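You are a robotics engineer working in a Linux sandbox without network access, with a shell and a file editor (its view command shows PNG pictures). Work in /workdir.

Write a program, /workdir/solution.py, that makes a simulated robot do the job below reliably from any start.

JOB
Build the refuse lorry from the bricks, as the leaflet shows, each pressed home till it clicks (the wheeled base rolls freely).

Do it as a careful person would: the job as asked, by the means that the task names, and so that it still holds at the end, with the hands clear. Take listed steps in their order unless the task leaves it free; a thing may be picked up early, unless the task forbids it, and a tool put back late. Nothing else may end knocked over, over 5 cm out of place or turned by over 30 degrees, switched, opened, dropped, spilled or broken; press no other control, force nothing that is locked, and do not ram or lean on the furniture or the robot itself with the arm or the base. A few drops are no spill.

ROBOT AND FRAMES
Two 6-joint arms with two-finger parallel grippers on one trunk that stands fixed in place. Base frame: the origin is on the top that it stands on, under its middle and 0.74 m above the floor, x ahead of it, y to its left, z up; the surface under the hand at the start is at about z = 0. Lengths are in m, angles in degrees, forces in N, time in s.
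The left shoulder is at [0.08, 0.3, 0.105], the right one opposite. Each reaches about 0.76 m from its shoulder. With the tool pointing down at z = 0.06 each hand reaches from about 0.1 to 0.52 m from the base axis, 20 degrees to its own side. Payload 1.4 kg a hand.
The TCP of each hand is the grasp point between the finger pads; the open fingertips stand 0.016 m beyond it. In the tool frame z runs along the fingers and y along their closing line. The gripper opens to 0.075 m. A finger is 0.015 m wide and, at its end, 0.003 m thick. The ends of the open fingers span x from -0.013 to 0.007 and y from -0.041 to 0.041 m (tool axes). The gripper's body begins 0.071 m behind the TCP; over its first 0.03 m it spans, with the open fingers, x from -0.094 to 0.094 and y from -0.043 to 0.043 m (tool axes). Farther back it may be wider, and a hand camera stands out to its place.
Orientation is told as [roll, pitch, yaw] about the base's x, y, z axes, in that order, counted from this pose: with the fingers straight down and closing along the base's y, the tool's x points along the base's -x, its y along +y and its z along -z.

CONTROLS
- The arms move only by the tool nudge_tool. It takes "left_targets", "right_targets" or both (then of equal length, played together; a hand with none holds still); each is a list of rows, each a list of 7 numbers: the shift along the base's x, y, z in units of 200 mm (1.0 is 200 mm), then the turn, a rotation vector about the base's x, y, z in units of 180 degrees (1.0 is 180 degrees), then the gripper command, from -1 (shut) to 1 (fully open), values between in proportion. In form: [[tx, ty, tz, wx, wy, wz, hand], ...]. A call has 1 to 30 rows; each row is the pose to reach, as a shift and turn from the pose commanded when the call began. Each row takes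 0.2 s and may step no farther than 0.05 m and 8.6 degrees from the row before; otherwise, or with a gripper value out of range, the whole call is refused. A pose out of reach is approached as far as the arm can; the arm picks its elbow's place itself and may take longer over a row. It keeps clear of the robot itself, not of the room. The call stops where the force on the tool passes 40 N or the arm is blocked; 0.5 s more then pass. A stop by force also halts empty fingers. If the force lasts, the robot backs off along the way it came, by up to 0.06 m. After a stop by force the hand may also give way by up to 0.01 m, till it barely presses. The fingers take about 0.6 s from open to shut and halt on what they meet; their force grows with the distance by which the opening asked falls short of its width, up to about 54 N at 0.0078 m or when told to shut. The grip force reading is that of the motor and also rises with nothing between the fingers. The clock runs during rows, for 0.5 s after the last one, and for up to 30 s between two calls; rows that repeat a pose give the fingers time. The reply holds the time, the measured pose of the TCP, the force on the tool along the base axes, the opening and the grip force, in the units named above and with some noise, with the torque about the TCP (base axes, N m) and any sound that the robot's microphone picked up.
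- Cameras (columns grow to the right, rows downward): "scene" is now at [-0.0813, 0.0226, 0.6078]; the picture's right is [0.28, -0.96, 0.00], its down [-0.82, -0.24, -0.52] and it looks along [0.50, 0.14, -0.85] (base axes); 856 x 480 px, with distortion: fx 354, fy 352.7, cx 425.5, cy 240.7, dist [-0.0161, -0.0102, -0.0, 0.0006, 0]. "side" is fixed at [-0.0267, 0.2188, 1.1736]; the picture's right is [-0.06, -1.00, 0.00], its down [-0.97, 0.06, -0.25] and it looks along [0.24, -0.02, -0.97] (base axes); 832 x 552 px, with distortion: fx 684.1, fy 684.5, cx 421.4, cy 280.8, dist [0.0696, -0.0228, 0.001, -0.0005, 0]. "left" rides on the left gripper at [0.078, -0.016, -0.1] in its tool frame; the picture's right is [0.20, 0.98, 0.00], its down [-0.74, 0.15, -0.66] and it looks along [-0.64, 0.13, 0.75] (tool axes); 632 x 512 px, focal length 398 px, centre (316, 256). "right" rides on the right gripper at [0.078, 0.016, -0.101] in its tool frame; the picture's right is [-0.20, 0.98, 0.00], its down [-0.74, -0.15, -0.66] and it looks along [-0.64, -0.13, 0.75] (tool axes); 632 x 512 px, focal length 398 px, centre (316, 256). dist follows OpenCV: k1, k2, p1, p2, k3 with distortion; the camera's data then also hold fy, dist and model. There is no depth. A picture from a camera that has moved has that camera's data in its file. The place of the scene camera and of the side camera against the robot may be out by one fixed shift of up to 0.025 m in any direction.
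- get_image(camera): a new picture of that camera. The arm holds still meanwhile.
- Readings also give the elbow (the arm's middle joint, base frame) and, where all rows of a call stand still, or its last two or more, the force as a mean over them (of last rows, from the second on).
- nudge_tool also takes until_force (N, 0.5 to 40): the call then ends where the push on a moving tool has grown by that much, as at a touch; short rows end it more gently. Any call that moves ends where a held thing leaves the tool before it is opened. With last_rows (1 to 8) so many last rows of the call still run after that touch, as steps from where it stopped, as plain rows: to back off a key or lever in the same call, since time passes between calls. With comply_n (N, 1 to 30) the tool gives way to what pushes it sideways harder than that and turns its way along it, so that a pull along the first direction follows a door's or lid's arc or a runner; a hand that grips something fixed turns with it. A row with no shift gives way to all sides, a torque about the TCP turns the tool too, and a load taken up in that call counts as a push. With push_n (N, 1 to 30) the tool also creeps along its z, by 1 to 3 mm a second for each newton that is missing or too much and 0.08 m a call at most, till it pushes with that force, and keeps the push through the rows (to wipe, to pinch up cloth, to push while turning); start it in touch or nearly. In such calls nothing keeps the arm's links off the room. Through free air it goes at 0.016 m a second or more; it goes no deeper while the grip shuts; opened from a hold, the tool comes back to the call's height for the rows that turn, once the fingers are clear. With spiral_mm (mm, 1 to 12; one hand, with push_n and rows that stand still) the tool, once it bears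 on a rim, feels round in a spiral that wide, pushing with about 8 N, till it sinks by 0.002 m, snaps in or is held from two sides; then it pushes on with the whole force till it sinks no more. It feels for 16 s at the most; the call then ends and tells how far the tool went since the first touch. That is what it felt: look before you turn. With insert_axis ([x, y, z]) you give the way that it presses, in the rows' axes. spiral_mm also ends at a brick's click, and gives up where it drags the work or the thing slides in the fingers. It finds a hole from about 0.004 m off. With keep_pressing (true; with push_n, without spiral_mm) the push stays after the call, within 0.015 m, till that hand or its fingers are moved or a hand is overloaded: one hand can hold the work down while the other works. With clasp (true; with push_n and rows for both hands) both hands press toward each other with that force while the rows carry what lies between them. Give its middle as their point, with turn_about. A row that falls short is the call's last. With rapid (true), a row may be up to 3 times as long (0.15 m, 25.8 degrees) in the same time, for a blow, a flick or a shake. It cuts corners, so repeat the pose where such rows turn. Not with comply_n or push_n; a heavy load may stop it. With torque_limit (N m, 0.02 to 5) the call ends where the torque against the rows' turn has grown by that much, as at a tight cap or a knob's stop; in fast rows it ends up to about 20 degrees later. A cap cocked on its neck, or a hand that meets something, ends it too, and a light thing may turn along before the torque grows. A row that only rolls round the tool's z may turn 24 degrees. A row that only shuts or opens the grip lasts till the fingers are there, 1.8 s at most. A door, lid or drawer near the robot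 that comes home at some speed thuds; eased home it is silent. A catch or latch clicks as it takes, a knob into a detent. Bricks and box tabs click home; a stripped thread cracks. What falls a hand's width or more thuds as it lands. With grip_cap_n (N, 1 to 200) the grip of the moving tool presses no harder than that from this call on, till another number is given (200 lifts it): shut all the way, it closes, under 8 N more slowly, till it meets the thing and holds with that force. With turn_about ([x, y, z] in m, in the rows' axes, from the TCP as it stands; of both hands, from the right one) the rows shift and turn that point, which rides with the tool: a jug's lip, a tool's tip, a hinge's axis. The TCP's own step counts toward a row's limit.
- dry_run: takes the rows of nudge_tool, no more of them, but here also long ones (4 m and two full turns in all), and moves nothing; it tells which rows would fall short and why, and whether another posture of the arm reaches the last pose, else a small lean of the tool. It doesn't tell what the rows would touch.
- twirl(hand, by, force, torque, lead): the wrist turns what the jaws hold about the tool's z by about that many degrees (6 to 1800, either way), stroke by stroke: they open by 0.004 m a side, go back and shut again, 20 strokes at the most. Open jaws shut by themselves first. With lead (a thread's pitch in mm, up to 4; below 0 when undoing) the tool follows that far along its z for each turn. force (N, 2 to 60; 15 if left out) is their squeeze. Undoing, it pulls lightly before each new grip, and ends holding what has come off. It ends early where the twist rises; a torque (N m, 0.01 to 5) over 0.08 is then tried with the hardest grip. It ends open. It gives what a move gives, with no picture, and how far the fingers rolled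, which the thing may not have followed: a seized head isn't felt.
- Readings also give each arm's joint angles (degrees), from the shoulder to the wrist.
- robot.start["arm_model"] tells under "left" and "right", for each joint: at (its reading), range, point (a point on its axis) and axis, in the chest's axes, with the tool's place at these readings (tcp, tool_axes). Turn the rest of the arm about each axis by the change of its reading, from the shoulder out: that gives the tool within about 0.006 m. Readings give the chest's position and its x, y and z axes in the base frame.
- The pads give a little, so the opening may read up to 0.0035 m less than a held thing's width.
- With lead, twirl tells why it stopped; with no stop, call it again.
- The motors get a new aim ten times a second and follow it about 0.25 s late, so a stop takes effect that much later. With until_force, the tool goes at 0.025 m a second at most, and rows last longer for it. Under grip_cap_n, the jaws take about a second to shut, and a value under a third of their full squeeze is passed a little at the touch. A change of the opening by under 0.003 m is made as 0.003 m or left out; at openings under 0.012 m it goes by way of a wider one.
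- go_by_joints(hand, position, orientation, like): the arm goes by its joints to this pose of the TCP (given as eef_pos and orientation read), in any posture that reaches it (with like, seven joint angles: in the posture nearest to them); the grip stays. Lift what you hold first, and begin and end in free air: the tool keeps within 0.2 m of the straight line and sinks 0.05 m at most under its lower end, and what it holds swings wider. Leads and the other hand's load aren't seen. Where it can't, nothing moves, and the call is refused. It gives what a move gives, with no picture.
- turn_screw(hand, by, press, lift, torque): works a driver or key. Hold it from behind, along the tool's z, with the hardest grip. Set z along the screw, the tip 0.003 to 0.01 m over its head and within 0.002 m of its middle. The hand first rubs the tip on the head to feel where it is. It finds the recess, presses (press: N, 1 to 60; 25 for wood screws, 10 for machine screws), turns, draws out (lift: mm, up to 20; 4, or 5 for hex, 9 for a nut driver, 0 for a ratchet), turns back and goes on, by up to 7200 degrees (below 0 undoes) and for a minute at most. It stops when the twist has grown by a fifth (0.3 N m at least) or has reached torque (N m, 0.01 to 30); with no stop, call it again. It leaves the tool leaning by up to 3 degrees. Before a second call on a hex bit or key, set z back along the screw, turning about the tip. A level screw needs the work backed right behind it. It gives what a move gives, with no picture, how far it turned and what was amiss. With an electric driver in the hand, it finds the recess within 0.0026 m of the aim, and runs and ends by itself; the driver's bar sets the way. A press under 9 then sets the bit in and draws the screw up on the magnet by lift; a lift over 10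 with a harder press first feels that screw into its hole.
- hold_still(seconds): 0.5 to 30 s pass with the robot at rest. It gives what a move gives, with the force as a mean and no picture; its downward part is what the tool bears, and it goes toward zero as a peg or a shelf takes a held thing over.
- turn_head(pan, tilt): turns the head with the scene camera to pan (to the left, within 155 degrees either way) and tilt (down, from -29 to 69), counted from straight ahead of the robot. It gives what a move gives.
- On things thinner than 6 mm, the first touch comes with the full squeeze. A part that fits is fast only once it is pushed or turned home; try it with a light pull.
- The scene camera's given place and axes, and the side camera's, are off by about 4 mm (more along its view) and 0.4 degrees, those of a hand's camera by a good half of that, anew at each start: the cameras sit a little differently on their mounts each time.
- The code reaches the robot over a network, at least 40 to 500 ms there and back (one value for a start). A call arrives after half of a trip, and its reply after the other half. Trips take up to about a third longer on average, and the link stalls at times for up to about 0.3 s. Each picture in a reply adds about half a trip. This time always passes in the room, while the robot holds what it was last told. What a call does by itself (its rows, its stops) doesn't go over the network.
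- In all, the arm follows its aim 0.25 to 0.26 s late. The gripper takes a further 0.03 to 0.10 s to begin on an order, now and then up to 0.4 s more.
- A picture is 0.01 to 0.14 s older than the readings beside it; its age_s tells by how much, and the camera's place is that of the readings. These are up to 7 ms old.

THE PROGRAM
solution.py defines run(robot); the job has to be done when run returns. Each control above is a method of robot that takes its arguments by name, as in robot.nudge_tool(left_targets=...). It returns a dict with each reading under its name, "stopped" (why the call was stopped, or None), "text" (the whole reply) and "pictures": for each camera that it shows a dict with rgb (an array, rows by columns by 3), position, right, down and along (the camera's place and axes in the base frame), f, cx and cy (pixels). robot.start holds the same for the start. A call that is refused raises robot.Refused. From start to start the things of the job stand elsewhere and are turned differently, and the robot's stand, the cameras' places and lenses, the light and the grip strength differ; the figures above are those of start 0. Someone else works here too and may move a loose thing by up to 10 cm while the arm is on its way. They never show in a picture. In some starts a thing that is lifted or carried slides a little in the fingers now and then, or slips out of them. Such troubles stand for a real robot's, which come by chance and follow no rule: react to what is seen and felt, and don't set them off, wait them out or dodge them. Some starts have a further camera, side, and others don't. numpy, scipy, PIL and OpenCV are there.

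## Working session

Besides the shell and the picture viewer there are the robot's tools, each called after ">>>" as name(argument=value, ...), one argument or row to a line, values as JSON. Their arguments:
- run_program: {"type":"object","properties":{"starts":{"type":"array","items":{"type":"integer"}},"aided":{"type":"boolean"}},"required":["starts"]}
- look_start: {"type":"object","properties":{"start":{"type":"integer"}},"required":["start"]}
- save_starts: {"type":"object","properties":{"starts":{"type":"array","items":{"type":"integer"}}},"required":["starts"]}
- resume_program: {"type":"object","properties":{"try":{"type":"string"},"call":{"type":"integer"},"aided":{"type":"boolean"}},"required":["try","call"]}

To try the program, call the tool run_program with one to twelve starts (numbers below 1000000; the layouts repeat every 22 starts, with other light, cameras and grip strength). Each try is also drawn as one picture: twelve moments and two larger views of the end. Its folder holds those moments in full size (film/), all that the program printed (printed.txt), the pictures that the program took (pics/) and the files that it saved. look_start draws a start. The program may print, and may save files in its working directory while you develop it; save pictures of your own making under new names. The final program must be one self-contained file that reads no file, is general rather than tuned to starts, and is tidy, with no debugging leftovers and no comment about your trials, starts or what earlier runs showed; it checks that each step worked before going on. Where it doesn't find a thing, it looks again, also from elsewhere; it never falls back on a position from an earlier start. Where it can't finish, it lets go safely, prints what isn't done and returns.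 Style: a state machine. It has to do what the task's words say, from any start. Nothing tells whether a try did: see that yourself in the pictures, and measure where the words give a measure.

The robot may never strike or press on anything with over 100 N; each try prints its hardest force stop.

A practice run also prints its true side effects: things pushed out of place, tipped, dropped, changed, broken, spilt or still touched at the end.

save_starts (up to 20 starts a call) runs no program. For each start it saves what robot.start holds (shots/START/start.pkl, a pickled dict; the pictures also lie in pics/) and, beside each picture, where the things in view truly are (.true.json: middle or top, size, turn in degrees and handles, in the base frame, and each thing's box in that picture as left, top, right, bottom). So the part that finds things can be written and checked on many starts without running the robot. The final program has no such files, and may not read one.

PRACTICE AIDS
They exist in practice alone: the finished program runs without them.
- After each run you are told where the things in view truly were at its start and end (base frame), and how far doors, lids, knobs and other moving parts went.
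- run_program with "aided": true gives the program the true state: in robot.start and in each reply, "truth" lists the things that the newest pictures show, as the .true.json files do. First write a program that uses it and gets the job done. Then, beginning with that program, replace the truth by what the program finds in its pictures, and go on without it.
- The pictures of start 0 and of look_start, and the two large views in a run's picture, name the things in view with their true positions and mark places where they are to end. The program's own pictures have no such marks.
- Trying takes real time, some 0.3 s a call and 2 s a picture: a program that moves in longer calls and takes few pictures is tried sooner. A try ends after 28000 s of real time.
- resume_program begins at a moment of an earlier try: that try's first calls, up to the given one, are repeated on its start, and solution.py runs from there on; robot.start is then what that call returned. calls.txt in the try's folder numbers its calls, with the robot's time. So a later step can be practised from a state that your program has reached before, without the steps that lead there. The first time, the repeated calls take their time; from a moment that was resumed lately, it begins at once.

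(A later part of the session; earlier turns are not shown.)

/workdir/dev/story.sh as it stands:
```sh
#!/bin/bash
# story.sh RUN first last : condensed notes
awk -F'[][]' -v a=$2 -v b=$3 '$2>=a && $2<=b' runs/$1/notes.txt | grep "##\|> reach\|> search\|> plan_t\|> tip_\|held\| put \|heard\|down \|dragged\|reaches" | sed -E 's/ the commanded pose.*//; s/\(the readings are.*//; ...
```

>>> run_program(
  starts=[242,247,234,250,251,252],
  aided=true,
)

```text
start 242: the program ran to its end; ended at 1907 s after 920 calls; force stops 0; side effects: none; picture: runs/055_start242/film.png
truly, at the start (base frame, m): dark grey wheeled base middle [0.351, 0.19, 0.018], turned 114.0 degrees; green two-by-four brick middle [0.255, 0.603, 0.012], turned -91.0 degrees; green two-by-four brick middle [0.35, 0.018, 0.012], turned -77.0 degrees; black two-by-four building plate middle [0.113, -0.093, 0.005], turned 135.0 degrees; black two-by-four building plate middle [0.42, -0.242, 0.005], turned 108.0 degrees; orange two-by-four brick middle [0.206, 0.135, 0.012], turned 98.0 degrees; white two-by-four building plate middle [0.195, 0.364, 0.005], turned -78.0 degrees; white two-by-four building plate middle [0.387, 0.694, 0.005], turned 111.0 degrees; green two-by-four brick middle [0.462, 0.745, 0.012], turned 119.0 degrees; green two-by-four brick middle [0.476, 0.385, 0.012], turned 104.0 degrees; green two-by-four sloped brick middle [0.48, 0.112, 0.012], turned -131.0 degrees; green two-by-four brick middle [0.07, 0.169, 0.012], turned 23.0 degrees; orange one-by-four brick middle [0.496, 0.55, 0.012], turned 103.0 degrees; orange one-by-four brick middle [0.127, 0.642, 0.012], turned -109.0 degrees; white one-by-four window frame middle [0.322, 0.515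, 0.021], turned -163.0 degrees; grey two-by-four building tile middle [0.493, 0.196, 0.003], turned 122.0 degrees
truly, at the end (base frame, m): dark grey wheeled base middle [0.335, 0.209, 0.018], turned 74.0 degrees; green two-by-four brick middle [0.35, 0.205, 0.044], turned 74.0 degrees; green two-by-four brick middle [0.319, 0.214, 0.044], turned -106.0 degrees; black two-by-four building plate middle [0.348, 0.255, 0.037], turned -16.0 degrees; black two-by-four building plate middle [0.322, 0.163, 0.037], turned 164.0 degrees; orange two-by-four brick middle [0.322, 0.163, 0.05], turned 164.0 degrees; white two-by-four building plate middle [0.335, 0.209, 0.06], turned -16.0 degrees; white two-by-four building plate middle [0.387, 0.694, 0.005], turned 111.0 degrees; green two-by-four brick middle [0.462, 0.745, 0.012], turned 119.0 degrees; green two-by-four brick middle [0.484, 0.463, 0.012], turned 109.0 degrees; green two-by-four sloped brick middle [0.48, 0.112, 0.012], turned -131.0 degrees; green two-by-four brick middle [0.07, 0.169, 0.012], turned 23.0 degrees; orange one-by-four brick middle [0.496, 0.55, 0.012], turned 103.0 degrees; orange one-by-four brick middle [0.127, 0.642, 0.012], turned -109.0 degrees; white one-by-four window frame middle [0.322, 0.515, 0.021], turned -163.0 degrees; grey two-by-four building tile middle [0.493, 0.196, 0.003], turned 122.0 degrees
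[114] bring: test drop
[115] The green 2x4 brick has fallen.
[147] reach: the green 2x4 brick is not where it was
[248] bring: test drop
[249] The black plate has fallen.
[303] grip: the fingers closed to 73 mm on the wheeled base
[313] descend: the fingers did not get down beside the wheeled base
[323] descend: the fingers did not get down beside the wheeled base
[522] The white plate has fallen.
CAP
placed 5 clicks 5 calls 921 cpu 151

start 247: the program ran to its end; ended at 1906 s after 953 calls; force stops 0; side effects: lorry is still touched; picture: runs/055_start247/film.png
truly, at the start (base frame, m): dark grey wheeled base middle [0.412, 0.237, 0.018], turned 128.0 degrees; green two-by-four brick middle [0.375, 0.608, 0.012], turned 144.0 degrees; green two-by-four brick middle [0.461, 0.086, 0.012], turned -149.0 degrees; black two-by-four building plate middle [0.366, 0.081, 0.005], turned -17.0 degrees; black two-by-four building plate middle [0.28, -0.095, 0.005], turned -63.0 degrees; orange two-by-four brick middle [0.459, -0.067, 0.012], turned 56.0 degrees; white two-by-four building plate middle [0.161, 0.427, 0.005], turned -174.0 degrees; white two-by-four building plate middle [0.489, 0.366, 0.005], turned 102.0 degrees; green two-by-four brick middle [0.474, 0.511, 0.012], turned 151.0 degrees; green two-by-four brick middle [0.245, 0.395, 0.012], turned 83.0 degrees; green two-by-four sloped brick middle [0.163, -0.073, 0.012], turned -64.0 degrees; green two-by-four brick middle [0.278, 0.265, 0.012], turned 76.0 degrees; orange one-by-four brick middle [0.09, 0.493, 0.012], turned 42.0 degrees; orange one-by-four brick middle [0.24, 0.184, 0.012], turned 153.0 degrees; white one-by-four window frame middle [0.515, 0.649, 0.021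], turned 76.0 degrees; grey two-by-four building tile middle [0.394, 0.773, 0.003], turned -86.0 degrees
truly, at the end (base frame, m): dark grey wheeled base middle [0.386, 0.233, 0.018], turned 78.0 degrees; green two-by-four brick middle [0.382, 0.217, 0.089], turned 168.0 degrees; green two-by-four brick middle [0.37, 0.236, 0.069], turned 78.0 degrees; black two-by-four building plate middle [0.376, 0.186, 0.037], turned 168.0 degrees; black two-by-four building plate middle [0.395, 0.28, 0.037], turned 168.0 degrees; orange two-by-four brick middle [0.376, 0.186, 0.05], turned -12.0 degrees; white two-by-four building plate middle [0.382, 0.217, 0.057], turned 168.0 degrees; white two-by-four building plate middle [0.389, 0.249, 0.057], turned -12.0 degrees; green two-by-four brick middle [0.401, 0.23, 0.069], turned 78.0 degrees; green two-by-four brick middle [0.37, 0.236, 0.044], turned 78.0 degrees; green two-by-four sloped brick middle [0.389, 0.249, 0.089], turned 78.0 degrees; green two-by-four brick middle [0.401, 0.23, 0.044], turned 78.0 degrees; orange one-by-four brick middle [0.09, 0.493, 0.012], turned 42.0 degrees; orange one-by-four brick middle [0.239, 0.184, 0.074], turned 153.0 degrees; white one-by-four window frame middle [0.515, 0.649, 0.021], turned 76.0 degrees; grey two-by-four building tile middle [0.394, 0.773, 0.003], turned -86.0 degrees
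[64] bring: test drop
[65] The green 2x4 brick has fallen.
[152] bring: test drop
[153] The black plate has fallen.
[231] grip: the fingers closed to 74 mm on the wheeled base
[244] descend: the fingers did not get down beside the wheeled base
[445] The white plate has fallen.
[571] The green 2x4 brick has fallen.
[850] reach: the green sloped brick is not where it was
CAP
placed 11 clicks 11 calls 953 cpu 110

start 234: the program ran to its end; ended at 2104 s after 1190 calls; force stops 0; side effects: lorry is still touched; picture: runs/055_start234/film.png
truly, at the start (base frame, m): dark grey wheeled base middle [0.371, 0.271, 0.018], turned -131.0 degrees; green two-by-four brick middle [0.605, 0.546, 0.012], turned 131.0 degrees; green two-by-four brick middle [0.307, 0.144, 0.012], turned 164.0 degrees; black two-by-four building plate middle [0.389, -0.091, 0.005], turned -67.0 degrees; black two-by-four building plate middle [0.435, -0.213, 0.005], turned 26.0 degrees; orange two-by-four brick middle [0.25, 0.47, 0.012], turned -143.0 degrees; white two-by-four building plate middle [0.223, 0.661, 0.005], turned -19.0 degrees; white two-by-four building plate middle [0.46, 0.601, 0.005], turned 64.0 degrees; green two-by-four brick middle [0.43, 0.439, 0.012], turned -41.0 degrees; green two-by-four brick middle [0.231, 0.757, 0.012], turned 65.0 degrees; green two-by-four sloped brick middle [0.233, 0.042, 0.012], turned -170.0 degrees; green two-by-four brick middle [0.469, 0.012, 0.012], turned -125.0 degrees; orange one-by-four brick middle [0.355, 0.575, 0.012], turned 177.0 degrees; orange one-by-four brick middle [0.141, 0.255, 0.012], turned 114.0 degrees; white one-by-four window frame middle [0.382, 0.737, 0.021], turned -134.0 degrees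; grey two-by-four building tile middle [0.217, 0.538, 0.003], turned 8.0 degrees
truly, at the end (base frame, m): dark grey wheeled base middle [0.347, 0.245, 0.018], turned -96.0 degrees; green two-by-four brick middle [0.346, 0.229, 0.089], turned -6.0 degrees; green two-by-four brick middle [0.332, 0.246, 0.044], turned -96.0 degrees; black two-by-four building plate middle [0.352, 0.293, 0.037], turned -6.0 degrees; black two-by-four building plate middle [0.343, 0.197, 0.037], turned -6.0 degrees; orange two-by-four brick middle [0.343, 0.197, 0.05], turned -6.0 degrees; white two-by-four building plate middle [0.346, 0.229, 0.057], turned 174.0 degrees; white two-by-four building plate middle [0.349, 0.261, 0.057], turned -6.0 degrees; green two-by-four brick middle [0.363, 0.243, 0.044], turned -96.0 degrees; green two-by-four brick middle [0.363, 0.243, 0.069], turned -96.0 degrees; green two-by-four sloped brick middle [0.349, 0.261, 0.089], turned 84.0 degrees; green two-by-four brick middle [0.332, 0.246, 0.069], turned 84.0 degrees; orange one-by-four brick middle [0.355, 0.579, 0.066], turned 177.0 degrees; orange one-by-four brick middle [0.141, 0.255, 0.012], turned 114.0 degrees; white one-by-four window frame middle [0.382, 0.737, 0.021], turned -134.0 degrees; grey two-by-four building tile middle [0.213, 0.54, 0.003], turned 8.0 degrees
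[110] bring: test drop
[111] The green 2x4 brick has fallen.
[203] bring: test drop
[204] The black plate has fallen.
[255] grip: the fingers closed to 69 mm on the wheeled base
[268] descend: the fingers did not get down beside the wheeled base
[422] descend: the orange 2x4 brick is not where it was
[468] The white plate has fallen.
[686] The green 2x4 brick has fallen.
[736] put_down: the left arm fell short: stopped in row 6 (left hand): the h
CAP
placed 11 clicks 10 calls 1190 cpu 105

start 250: the program ran to its end; ended at 2101 s after 1229 calls; force stops 0; side effects: none; picture: runs/055_start250/film.png
truly, at the start (base frame, m): dark grey wheeled base middle [0.312, 0.183, 0.018], turned -84.0 degrees; green two-by-four brick middle [0.269, 0.365, 0.012], turned 37.0 degrees; green two-by-four brick middle [0.419, 0.178, 0.012], turned -63.0 degrees; black two-by-four building plate middle [0.174, 0.113, 0.005], turned 4.0 degrees; black two-by-four building plate middle [0.28, -0.131, 0.005], turned 144.0 degrees; orange two-by-four brick middle [0.417, 0.063, 0.012], turned 42.0 degrees; white two-by-four building plate middle [0.592, 0.463, 0.005], turned 133.0 degrees; white two-by-four building plate middle [0.196, 0.31, 0.005], turned -89.0 degrees; green two-by-four brick middle [0.414, 0.295, 0.012], turned -25.0 degrees; green two-by-four brick middle [0.245, 0.691, 0.012], turned -128.0 degrees; green two-by-four sloped brick middle [0.172, 0.212, 0.012], turned -127.0 degrees; green two-by-four brick middle [0.21, -0.232, 0.012], turned -96.0 degrees; orange one-by-four brick middle [0.103, 0.558, 0.012], turned 35.0 degrees; orange one-by-four brick middle [0.142, 0.41, 0.012], turned 27.0 degrees; white one-by-four window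 frame middle [0.202, 0.569, 0.021], turned 55.0 degrees; grey two-by-four building tile middle [0.226, 0.459, 0.003], turned -159.0 degrees
truly, at the end (base frame, m): dark grey wheeled base middle [0.339, 0.197, 0.018], turned -113.0 degrees; green two-by-four brick middle [0.354, 0.191, 0.044], turned -113.0 degrees; green two-by-four brick middle [0.354, 0.191, 0.069], turned 67.0 degrees; black two-by-four building plate middle [0.358, 0.241, 0.037], turned 157.0 degrees; black two-by-four building plate middle [0.321, 0.152, 0.037], turned 157.0 degrees; orange two-by-four brick middle [0.321, 0.152, 0.05], turned -23.0 degrees; white two-by-four building plate middle [0.346, 0.211, 0.057], turned -23.0 degrees; white two-by-four building plate middle [0.333, 0.182, 0.057], turned -23.0 degrees; green two-by-four brick middle [0.325, 0.203, 0.044], turned 67.0 degrees; green two-by-four brick middle [0.325, 0.203, 0.069], turned -113.0 degrees; green two-by-four sloped brick middle [0.311, 0.529, 0.006], turned -108.0 degrees; green two-by-four brick middle [0.21, -0.232, 0.012], turned -96.0 degrees; orange one-by-four brick middle [0.103, 0.558, 0.012], turned 35.0 degrees; orange one-by-four brick middle [0.142, 0.41, 0.012], turned 27.0 degrees; white one-by-four window frame middle [0.202, 0.569, 0.021], turned 55.0 degrees; grey two-by-four building tile middle [0.226, 0.459, 0.003], turned -159.0 degrees
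[156] bring: test drop
[157] The green 2x4 brick has fallen.
[216] bring: the black plate sits badly in the fingers
[278] bring: test drop
[279] The black plate has fallen.
[313] grip: the fingers closed to 74 mm on the wheeled base
[326] descend: the fingers did not get down beside the wheeled base
[479] The orange 2x4 brick has fallen.
[499] reach: the orange 2x4 brick is not where it was
[508] reach: the orange 2x4 brick is not where it was
[636] reach: unsupported operand type(s) for -: 'NoneType' and 'float'
[639] recover: unsupported operand type(s) for -: 'NoneType' and 'float'
[642] recover: unsupported operand type(s) for -: 'NoneType' and 'float'
[703] The green 2x4 brick has fallen.
[831] The green sloped brick has fallen.
[855] descend: the fingers did not get down beside the wheeled base
[861] reach: the green sloped brick is not where it was
CAP
placed 9 clicks 9 calls 1230 cpu 123

start 251: the program ran to its end; ended at 1741 s after 802 calls; force stops 1, the hardest at 40 N; side effects: none; picture: runs/055_start251/film.png
truly, at the start (base frame, m): dark grey wheeled base middle [0.329, 0.262, 0.018], turned 81.0 degrees; green two-by-four brick middle [0.318, 0.416, 0.012], turned -102.0 degrees; green two-by-four brick middle [0.42, -0.027, 0.012], turned -99.0 degrees; black two-by-four building plate middle [0.47, -0.139, 0.005], turned -14.0 degrees; black two-by-four building plate middle [0.12, -0.053, 0.005], turned 154.0 degrees; orange two-by-four brick middle [0.42, 0.158, 0.012], turned -5.0 degrees; white two-by-four building plate middle [0.218, 0.646, 0.005], turned -152.0 degrees; white two-by-four building plate middle [0.445, 0.546, 0.005], turned -179.0 degrees; green two-by-four brick middle [0.369, 0.681,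 0.012], turned 104.0 degrees; green two-by-four brick middle [0.24, 0.519, 0.012], turned -40.0 degrees; green two-by-four sloped brick middle [0.265, -0.027, 0.012], turned -60.0 degrees; green two-by-four brick middle [0.413, 0.091, 0.012], turned 43.0 degrees; orange one-by-four brick middle [0.425, 0.469, 0.012], turned -150.0 degrees; orange one-by-four brick middle [0.232, 0.286, 0.012], turned 129.0 degrees; white one-by-four window frame middle [0.213, 0.362, 0.021], turned -43.0 degrees; grey two-by-four building tile middle [0.45, 0.345, 0.003], turned -138.0 degrees
truly, at the end (base frame, m): dark grey wheeled base middle [0.34, 0.211, 0.018], turned 73.0 degrees; green two-by-four brick middle [0.249, 0.228, 0.012], turned -81.0 degrees; green two-by-four brick middle [0.42, -0.027, 0.012], turned -99.0 degrees; black two-by-four building plate middle [0.326, 0.165, 0.037], turned -17.0 degrees; black two-by-four building plate middle [0.354, 0.257, 0.037], turned 163.0 degrees; orange two-by-four brick middle [0.326, 0.165, 0.05], turned -17.0 degrees; white two-by-four building plate middle [0.218, 0.646, 0.005], turned -152.0 degrees; white two-by-four building plate middle [0.316, 0.185, 0.065], turned 73.0 degrees; green two-by-four brick middle [0.369, 0.681, 0.012], turned 104.0 degrees; green two-by-four brick middle [0.356, 0.206, 0.044], turned -107.0 degrees; green two-by-four sloped brick middle [0.265, -0.027, 0.012], turned -60.0 degrees; green two-by-four brick middle [0.325, 0.215, 0.044], turned 73.0 degrees; orange one-by-four brick middle [0.425, 0.469, 0.012], turned -150.0 degrees; orange one-by-four brick middle [0.229, 0.292, 0.012], turned 129.0 degrees; white one-by-four window frame middle [0.213, 0.362, 0.021], turned -43.0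 degrees; grey two-by-four building tile middle [0.45, 0.345, 0.003], turned -138.0 degrees
[164] bring: test drop
[165] The green 2x4 brick has fallen.
[173] descend: the green 2x4 brick is not where it was
[236] bring: test drop
[237] The black plate has fallen.
[404] The white plate has fallen.
[613] search: not found: white plate
CAP
placed 5 clicks 5 calls 803 cpu 156

start 252: the program ran to its end; ended at 1952 s after 1070 calls; force stops 0; side effects: lorry is still touched; picture: runs/055_start252/film.png
truly, at the start (base frame, m): dark grey wheeled base middle [0.37, 0.083, 0.018], turned -3.0 degrees; green two-by-four brick middle [0.318, 0.224, 0.012], turned 20.0 degrees; green two-by-four brick middle [0.209, 0.027, 0.012], turned 65.0 degrees; black two-by-four building plate middle [0.164, -0.311, 0.005], turned 89.0 degrees; black two-by-four building plate middle [0.32, -0.408, 0.005], turned 104.0 degrees; orange two-by-four brick middle [0.419, -0.076, 0.012], turned -100.0 degrees; white two-by-four building plate middle [0.322, 0.295, 0.005], turned -8.0 degrees; white two-by-four building plate middle [0.406, 0.248, 0.005], turned 77.0 degrees; green two-by-four brick middle [0.059, 0.512, 0.012], turned 124.0 degrees; green two-by-four brick middle [0.453, 0.357, 0.012], turned -20.0 degrees; green two-by-four sloped brick middle [0.351, -0.21, 0.012], turned -80.0 degrees; green two-by-four brick middle [0.155, -0.115, 0.012], turned 99.0 degrees; orange one-by-four brick middle [0.112, 0.052, 0.012], turned -52.0 degrees; orange one-by-four brick middle [0.357, 0.414, 0.012], turned -119.0 degrees; white one-by-four window frame middle [0.247, 0.253, 0.021], turned 69.0 degrees; grey two-by-four building tile middle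 [0.229, 0.4, 0.003], turned -157.0 degrees
truly, at the end (base frame, m): dark grey wheeled base middle [0.331, 0.468, 0.018], turned 117.0 degrees; green two-by-four brick middle [0.346, 0.475, 0.044], turned 117.0 degrees; green two-by-four brick middle [0.317, 0.461, 0.069], turned 117.0 degrees; black two-by-four building plate middle [0.309, 0.51, 0.037], turned -153.0 degrees; black two-by-four building plate middle [0.353, 0.425, 0.037], turned 27.0 degrees; orange two-by-four brick middle [0.353, 0.425, 0.05], turned -153.0 degrees; white two-by-four building plate middle [0.324, 0.482, 0.057], turned 27.0 degrees; green two-by-four brick middle [0.317, 0.46, 0.044], turned -63.0 degrees; green two-by-four brick middle [0.339, 0.454, 0.089], turned 27.0 degrees; green two-by-four sloped brick middle [0.324, 0.482, 0.089], turned 117.0 degrees; green two-by-four brick middle [0.346, 0.475, 0.069], turned -63.0 degrees; orange one-by-four brick middle [0.112, 0.052, 0.012], turned -52.0 degrees; orange one-by-four brick middle [0.383, 0.303, 0.068], turned 150.0 degrees; white one-by-four window frame middle [0.247, 0.253, 0.021], turned 69.0 degrees; grey two-by-four building tile middle [0.339, 0.15, 0.003], turned 62.0 degrees; orange two-by-four building plate middle [0.466, -0.321, 0.005], turned 97.0 degrees
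[98] bring: test drop
[99] The green 2x4 brick has fallen.
[179] reach: the right arm has no free way
[188] descend: the fingers did not get down beside the black plate
[213] descend: the black plate is not where it was
[275] bring: test drop
[276] The black plate has fallen.
[344] grip: the fingers closed to 73 mm on the wheeled base
[356] descend: the fingers did not get down beside the wheeled base
[377] descend: the way to the wheeled base is no longer free
[587] The white plate has fallen.
[744] The white plate has fallen.
[910] The green 2x4 brick has fallen.
CAP
placed 11 clicks 11 calls 1070 cpu 109
```

```bash
cd /workdir; grep -A14 "^\[636\] ##" runs/055_start250/notes.txt | cut -c1-170 | head -30; dev/story.sh 055_start250 826 1230 150 | grep -v "down \|held\|put \|search" | head -50
```

```text
[636] ## reach: unsupported operand type(s) for -: 'NoneType' and 'float'
[636] Traceback (most recent call last):
  File "solution.py", line 2143, in run
    state = state()
  File "solution.py", line 2776, in g
    r=f(self)
  File "solution.py", line 2307, in reach
    if self.confirm(arm, thing) > 15 * MM:
       ~~~~~~~~~~~~^^^^^^^^^^^^
  File "solution.py", line 2294, in confirm
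    self.world.survey(arm.look())
                      ~~~~~~~~^^
  File "solution.py", line 1422, in look
    self.q = view.q - self.skew
             ~~~~~~~^~~~~~~~~~~
[829] ## DROP 9 [ -8. -23. 0.]
[830] ## bring: test drop
[831] ## The green sloped brick has fallen.
[846] > plan_tipping
[846] > reach left wheeled base [ 0.32 0.16 -112.04] tilt 0 w 0.064 to [ 0.32 0.16 -112.04]
[859] > reach left green sloped brick [ 0.26 0.25 -42.4 ] PERCHED tilt 18 w 0.064 to [ 0.37 0.36 100.95]
[861] ## reach: the green sloped brick is not where it was
[864] > reach left green sloped brick [ 0.27 0.27 -66.07] tilt 32 w 0.064 to [ 0.39 0.36 -19.54]
[881] > reach left green sloped brick [ 0.39 0.36 -20.17] tilt 0 w 0.064 to [ 0.27 0.55 -128.8 ]
[895] > reach left green sloped brick [ 0.27 0.55 -132.78] tilt 0 w 0.064 to [ 0.31 0.52 161.99]
[910] > reach left green sloped brick [ 0.31 0.53 160.8 ] tilt 0 w 0.064 to [ 0.31 0.52 161.99]
[924] > reach left green sloped brick [ 0.31 0.53 161.95] tilt 0 w 0.064 to [ 0.31 0.52 161.99]
[938] > reach left green sloped brick [ 0.31 0.52 161.27] tilt 0 w 0.064 to [ 0.31 0.52 161.99]
[952] > reach left green sloped brick [ 0.31 0.53 161.99] tilt 0 w 0.064 to [ 0.31 0.52 161.99]
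[966] > reach left green sloped brick [ 0.31 0.53 160.72] tilt 0 w 0.064 to [ 0.31 0.52 161.99]
[980] > reach left green sloped brick [ 0.31 0.53 161.59] tilt 0 w 0.064 to [ 0.31 0.52 161.99]
[996] > reach left green sloped brick [ 0.31 0.53 161.68] tilt 0 w 0.064 to [ 0.31 0.52 161.99]
[1010] > reach left green sloped brick [ 0.31 0.53 162.66] tilt 0 w 0.064 to [ 0.31 0.52 161.99]
[1025] > reach left green sloped brick [ 0.31 0.53 162.62] tilt 0 w 0.064 to [ 0.31 0.52 161.99]
[1039] > reach left green sloped brick [ 0.31 0.53 161.84] tilt 0 w 0.064 to [ 0.31 0.52 161.99]
[1053] > reach left green sloped brick [ 0.31 0.53 162.02] tilt 0 w 0.064 to [ 0.31 0.52 161.99]
[1067] > reach left green sloped brick [ 0.31 0.53 161.61] tilt 0 w 0.064 to [ 0.31 0.52 161.99]
[1082] > reach left green sloped brick [ 0.31 0.53 161.58] tilt 0 w 0.064 to [ 0.31 0.52 161.99]
[1096] > reach left green sloped brick [ 0.31 0.53 161.66] tilt 0 w 0.064 to [ 0.31 0.52 161.99]
[1110] > reach left green sloped brick [ 0.31 0.53 162.02] tilt 0 w 0.064 to [ 0.31 0.52 161.99]
[1127] > reach left green sloped brick [ 0.31 0.53 161.52] tilt 0 w 0.064 to [ 0.31 0.52 161.99]
[1141] > reach left green sloped brick [ 0.31 0.53 161.22] tilt 0 w 0.064 to [ 0.31 0.52 161.99]
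[1157] > reach left green sloped brick [ 0.31 0.53 161.59] tilt 0 w 0.064 to [ 0.31 0.52 161.99]
[1171] > reach left green sloped brick [ 0.31 0.53 161.63] tilt 0 w 0.064 to [ 0.31 0.52 161.99]
[1185] > reach left green sloped brick [ 0.31 0.53 161.31] tilt 0 w 0.064 to [ 0.31 0.52 161.99]
[1199] > reach left green sloped brick [ 0.31 0.53 161.67] tilt 0 w 0.064 to [ 0.31 0.52 161.99]
[1213] > reach left green sloped brick [ 0.31 0.53 161.63] tilt 0 w 0.064 to [ 0.31 0.52 161.99]
[1228] > reach left green sloped brick [ 0.31 0.53 161.96] tilt 0 w 0.064 to [ 0.31 0.52 161.99]
```

```bash
cd /workdir; ls dev/src; wc -l dev/src/*
```

```text
10_geometry.py
20_parts.py
30_vision.py
40_kinematics.py
44_room.py
46_world.py
50_arm.py
60_search.py
70_plans.py
80_job.py
   151 dev/src/10_geometry.py
   225 dev/src/20_parts.py
   210 dev/src/30_vision.py
   213 dev/src/40_kinematics.py
   101 dev/src/44_room.py
   403 dev/src/46_world.py
   435 dev/src/50_arm.py
    65 dev/src/60_search.py
   315 dev/src/70_plans.py
   613 dev/src/80_job.py
  2731 total
```

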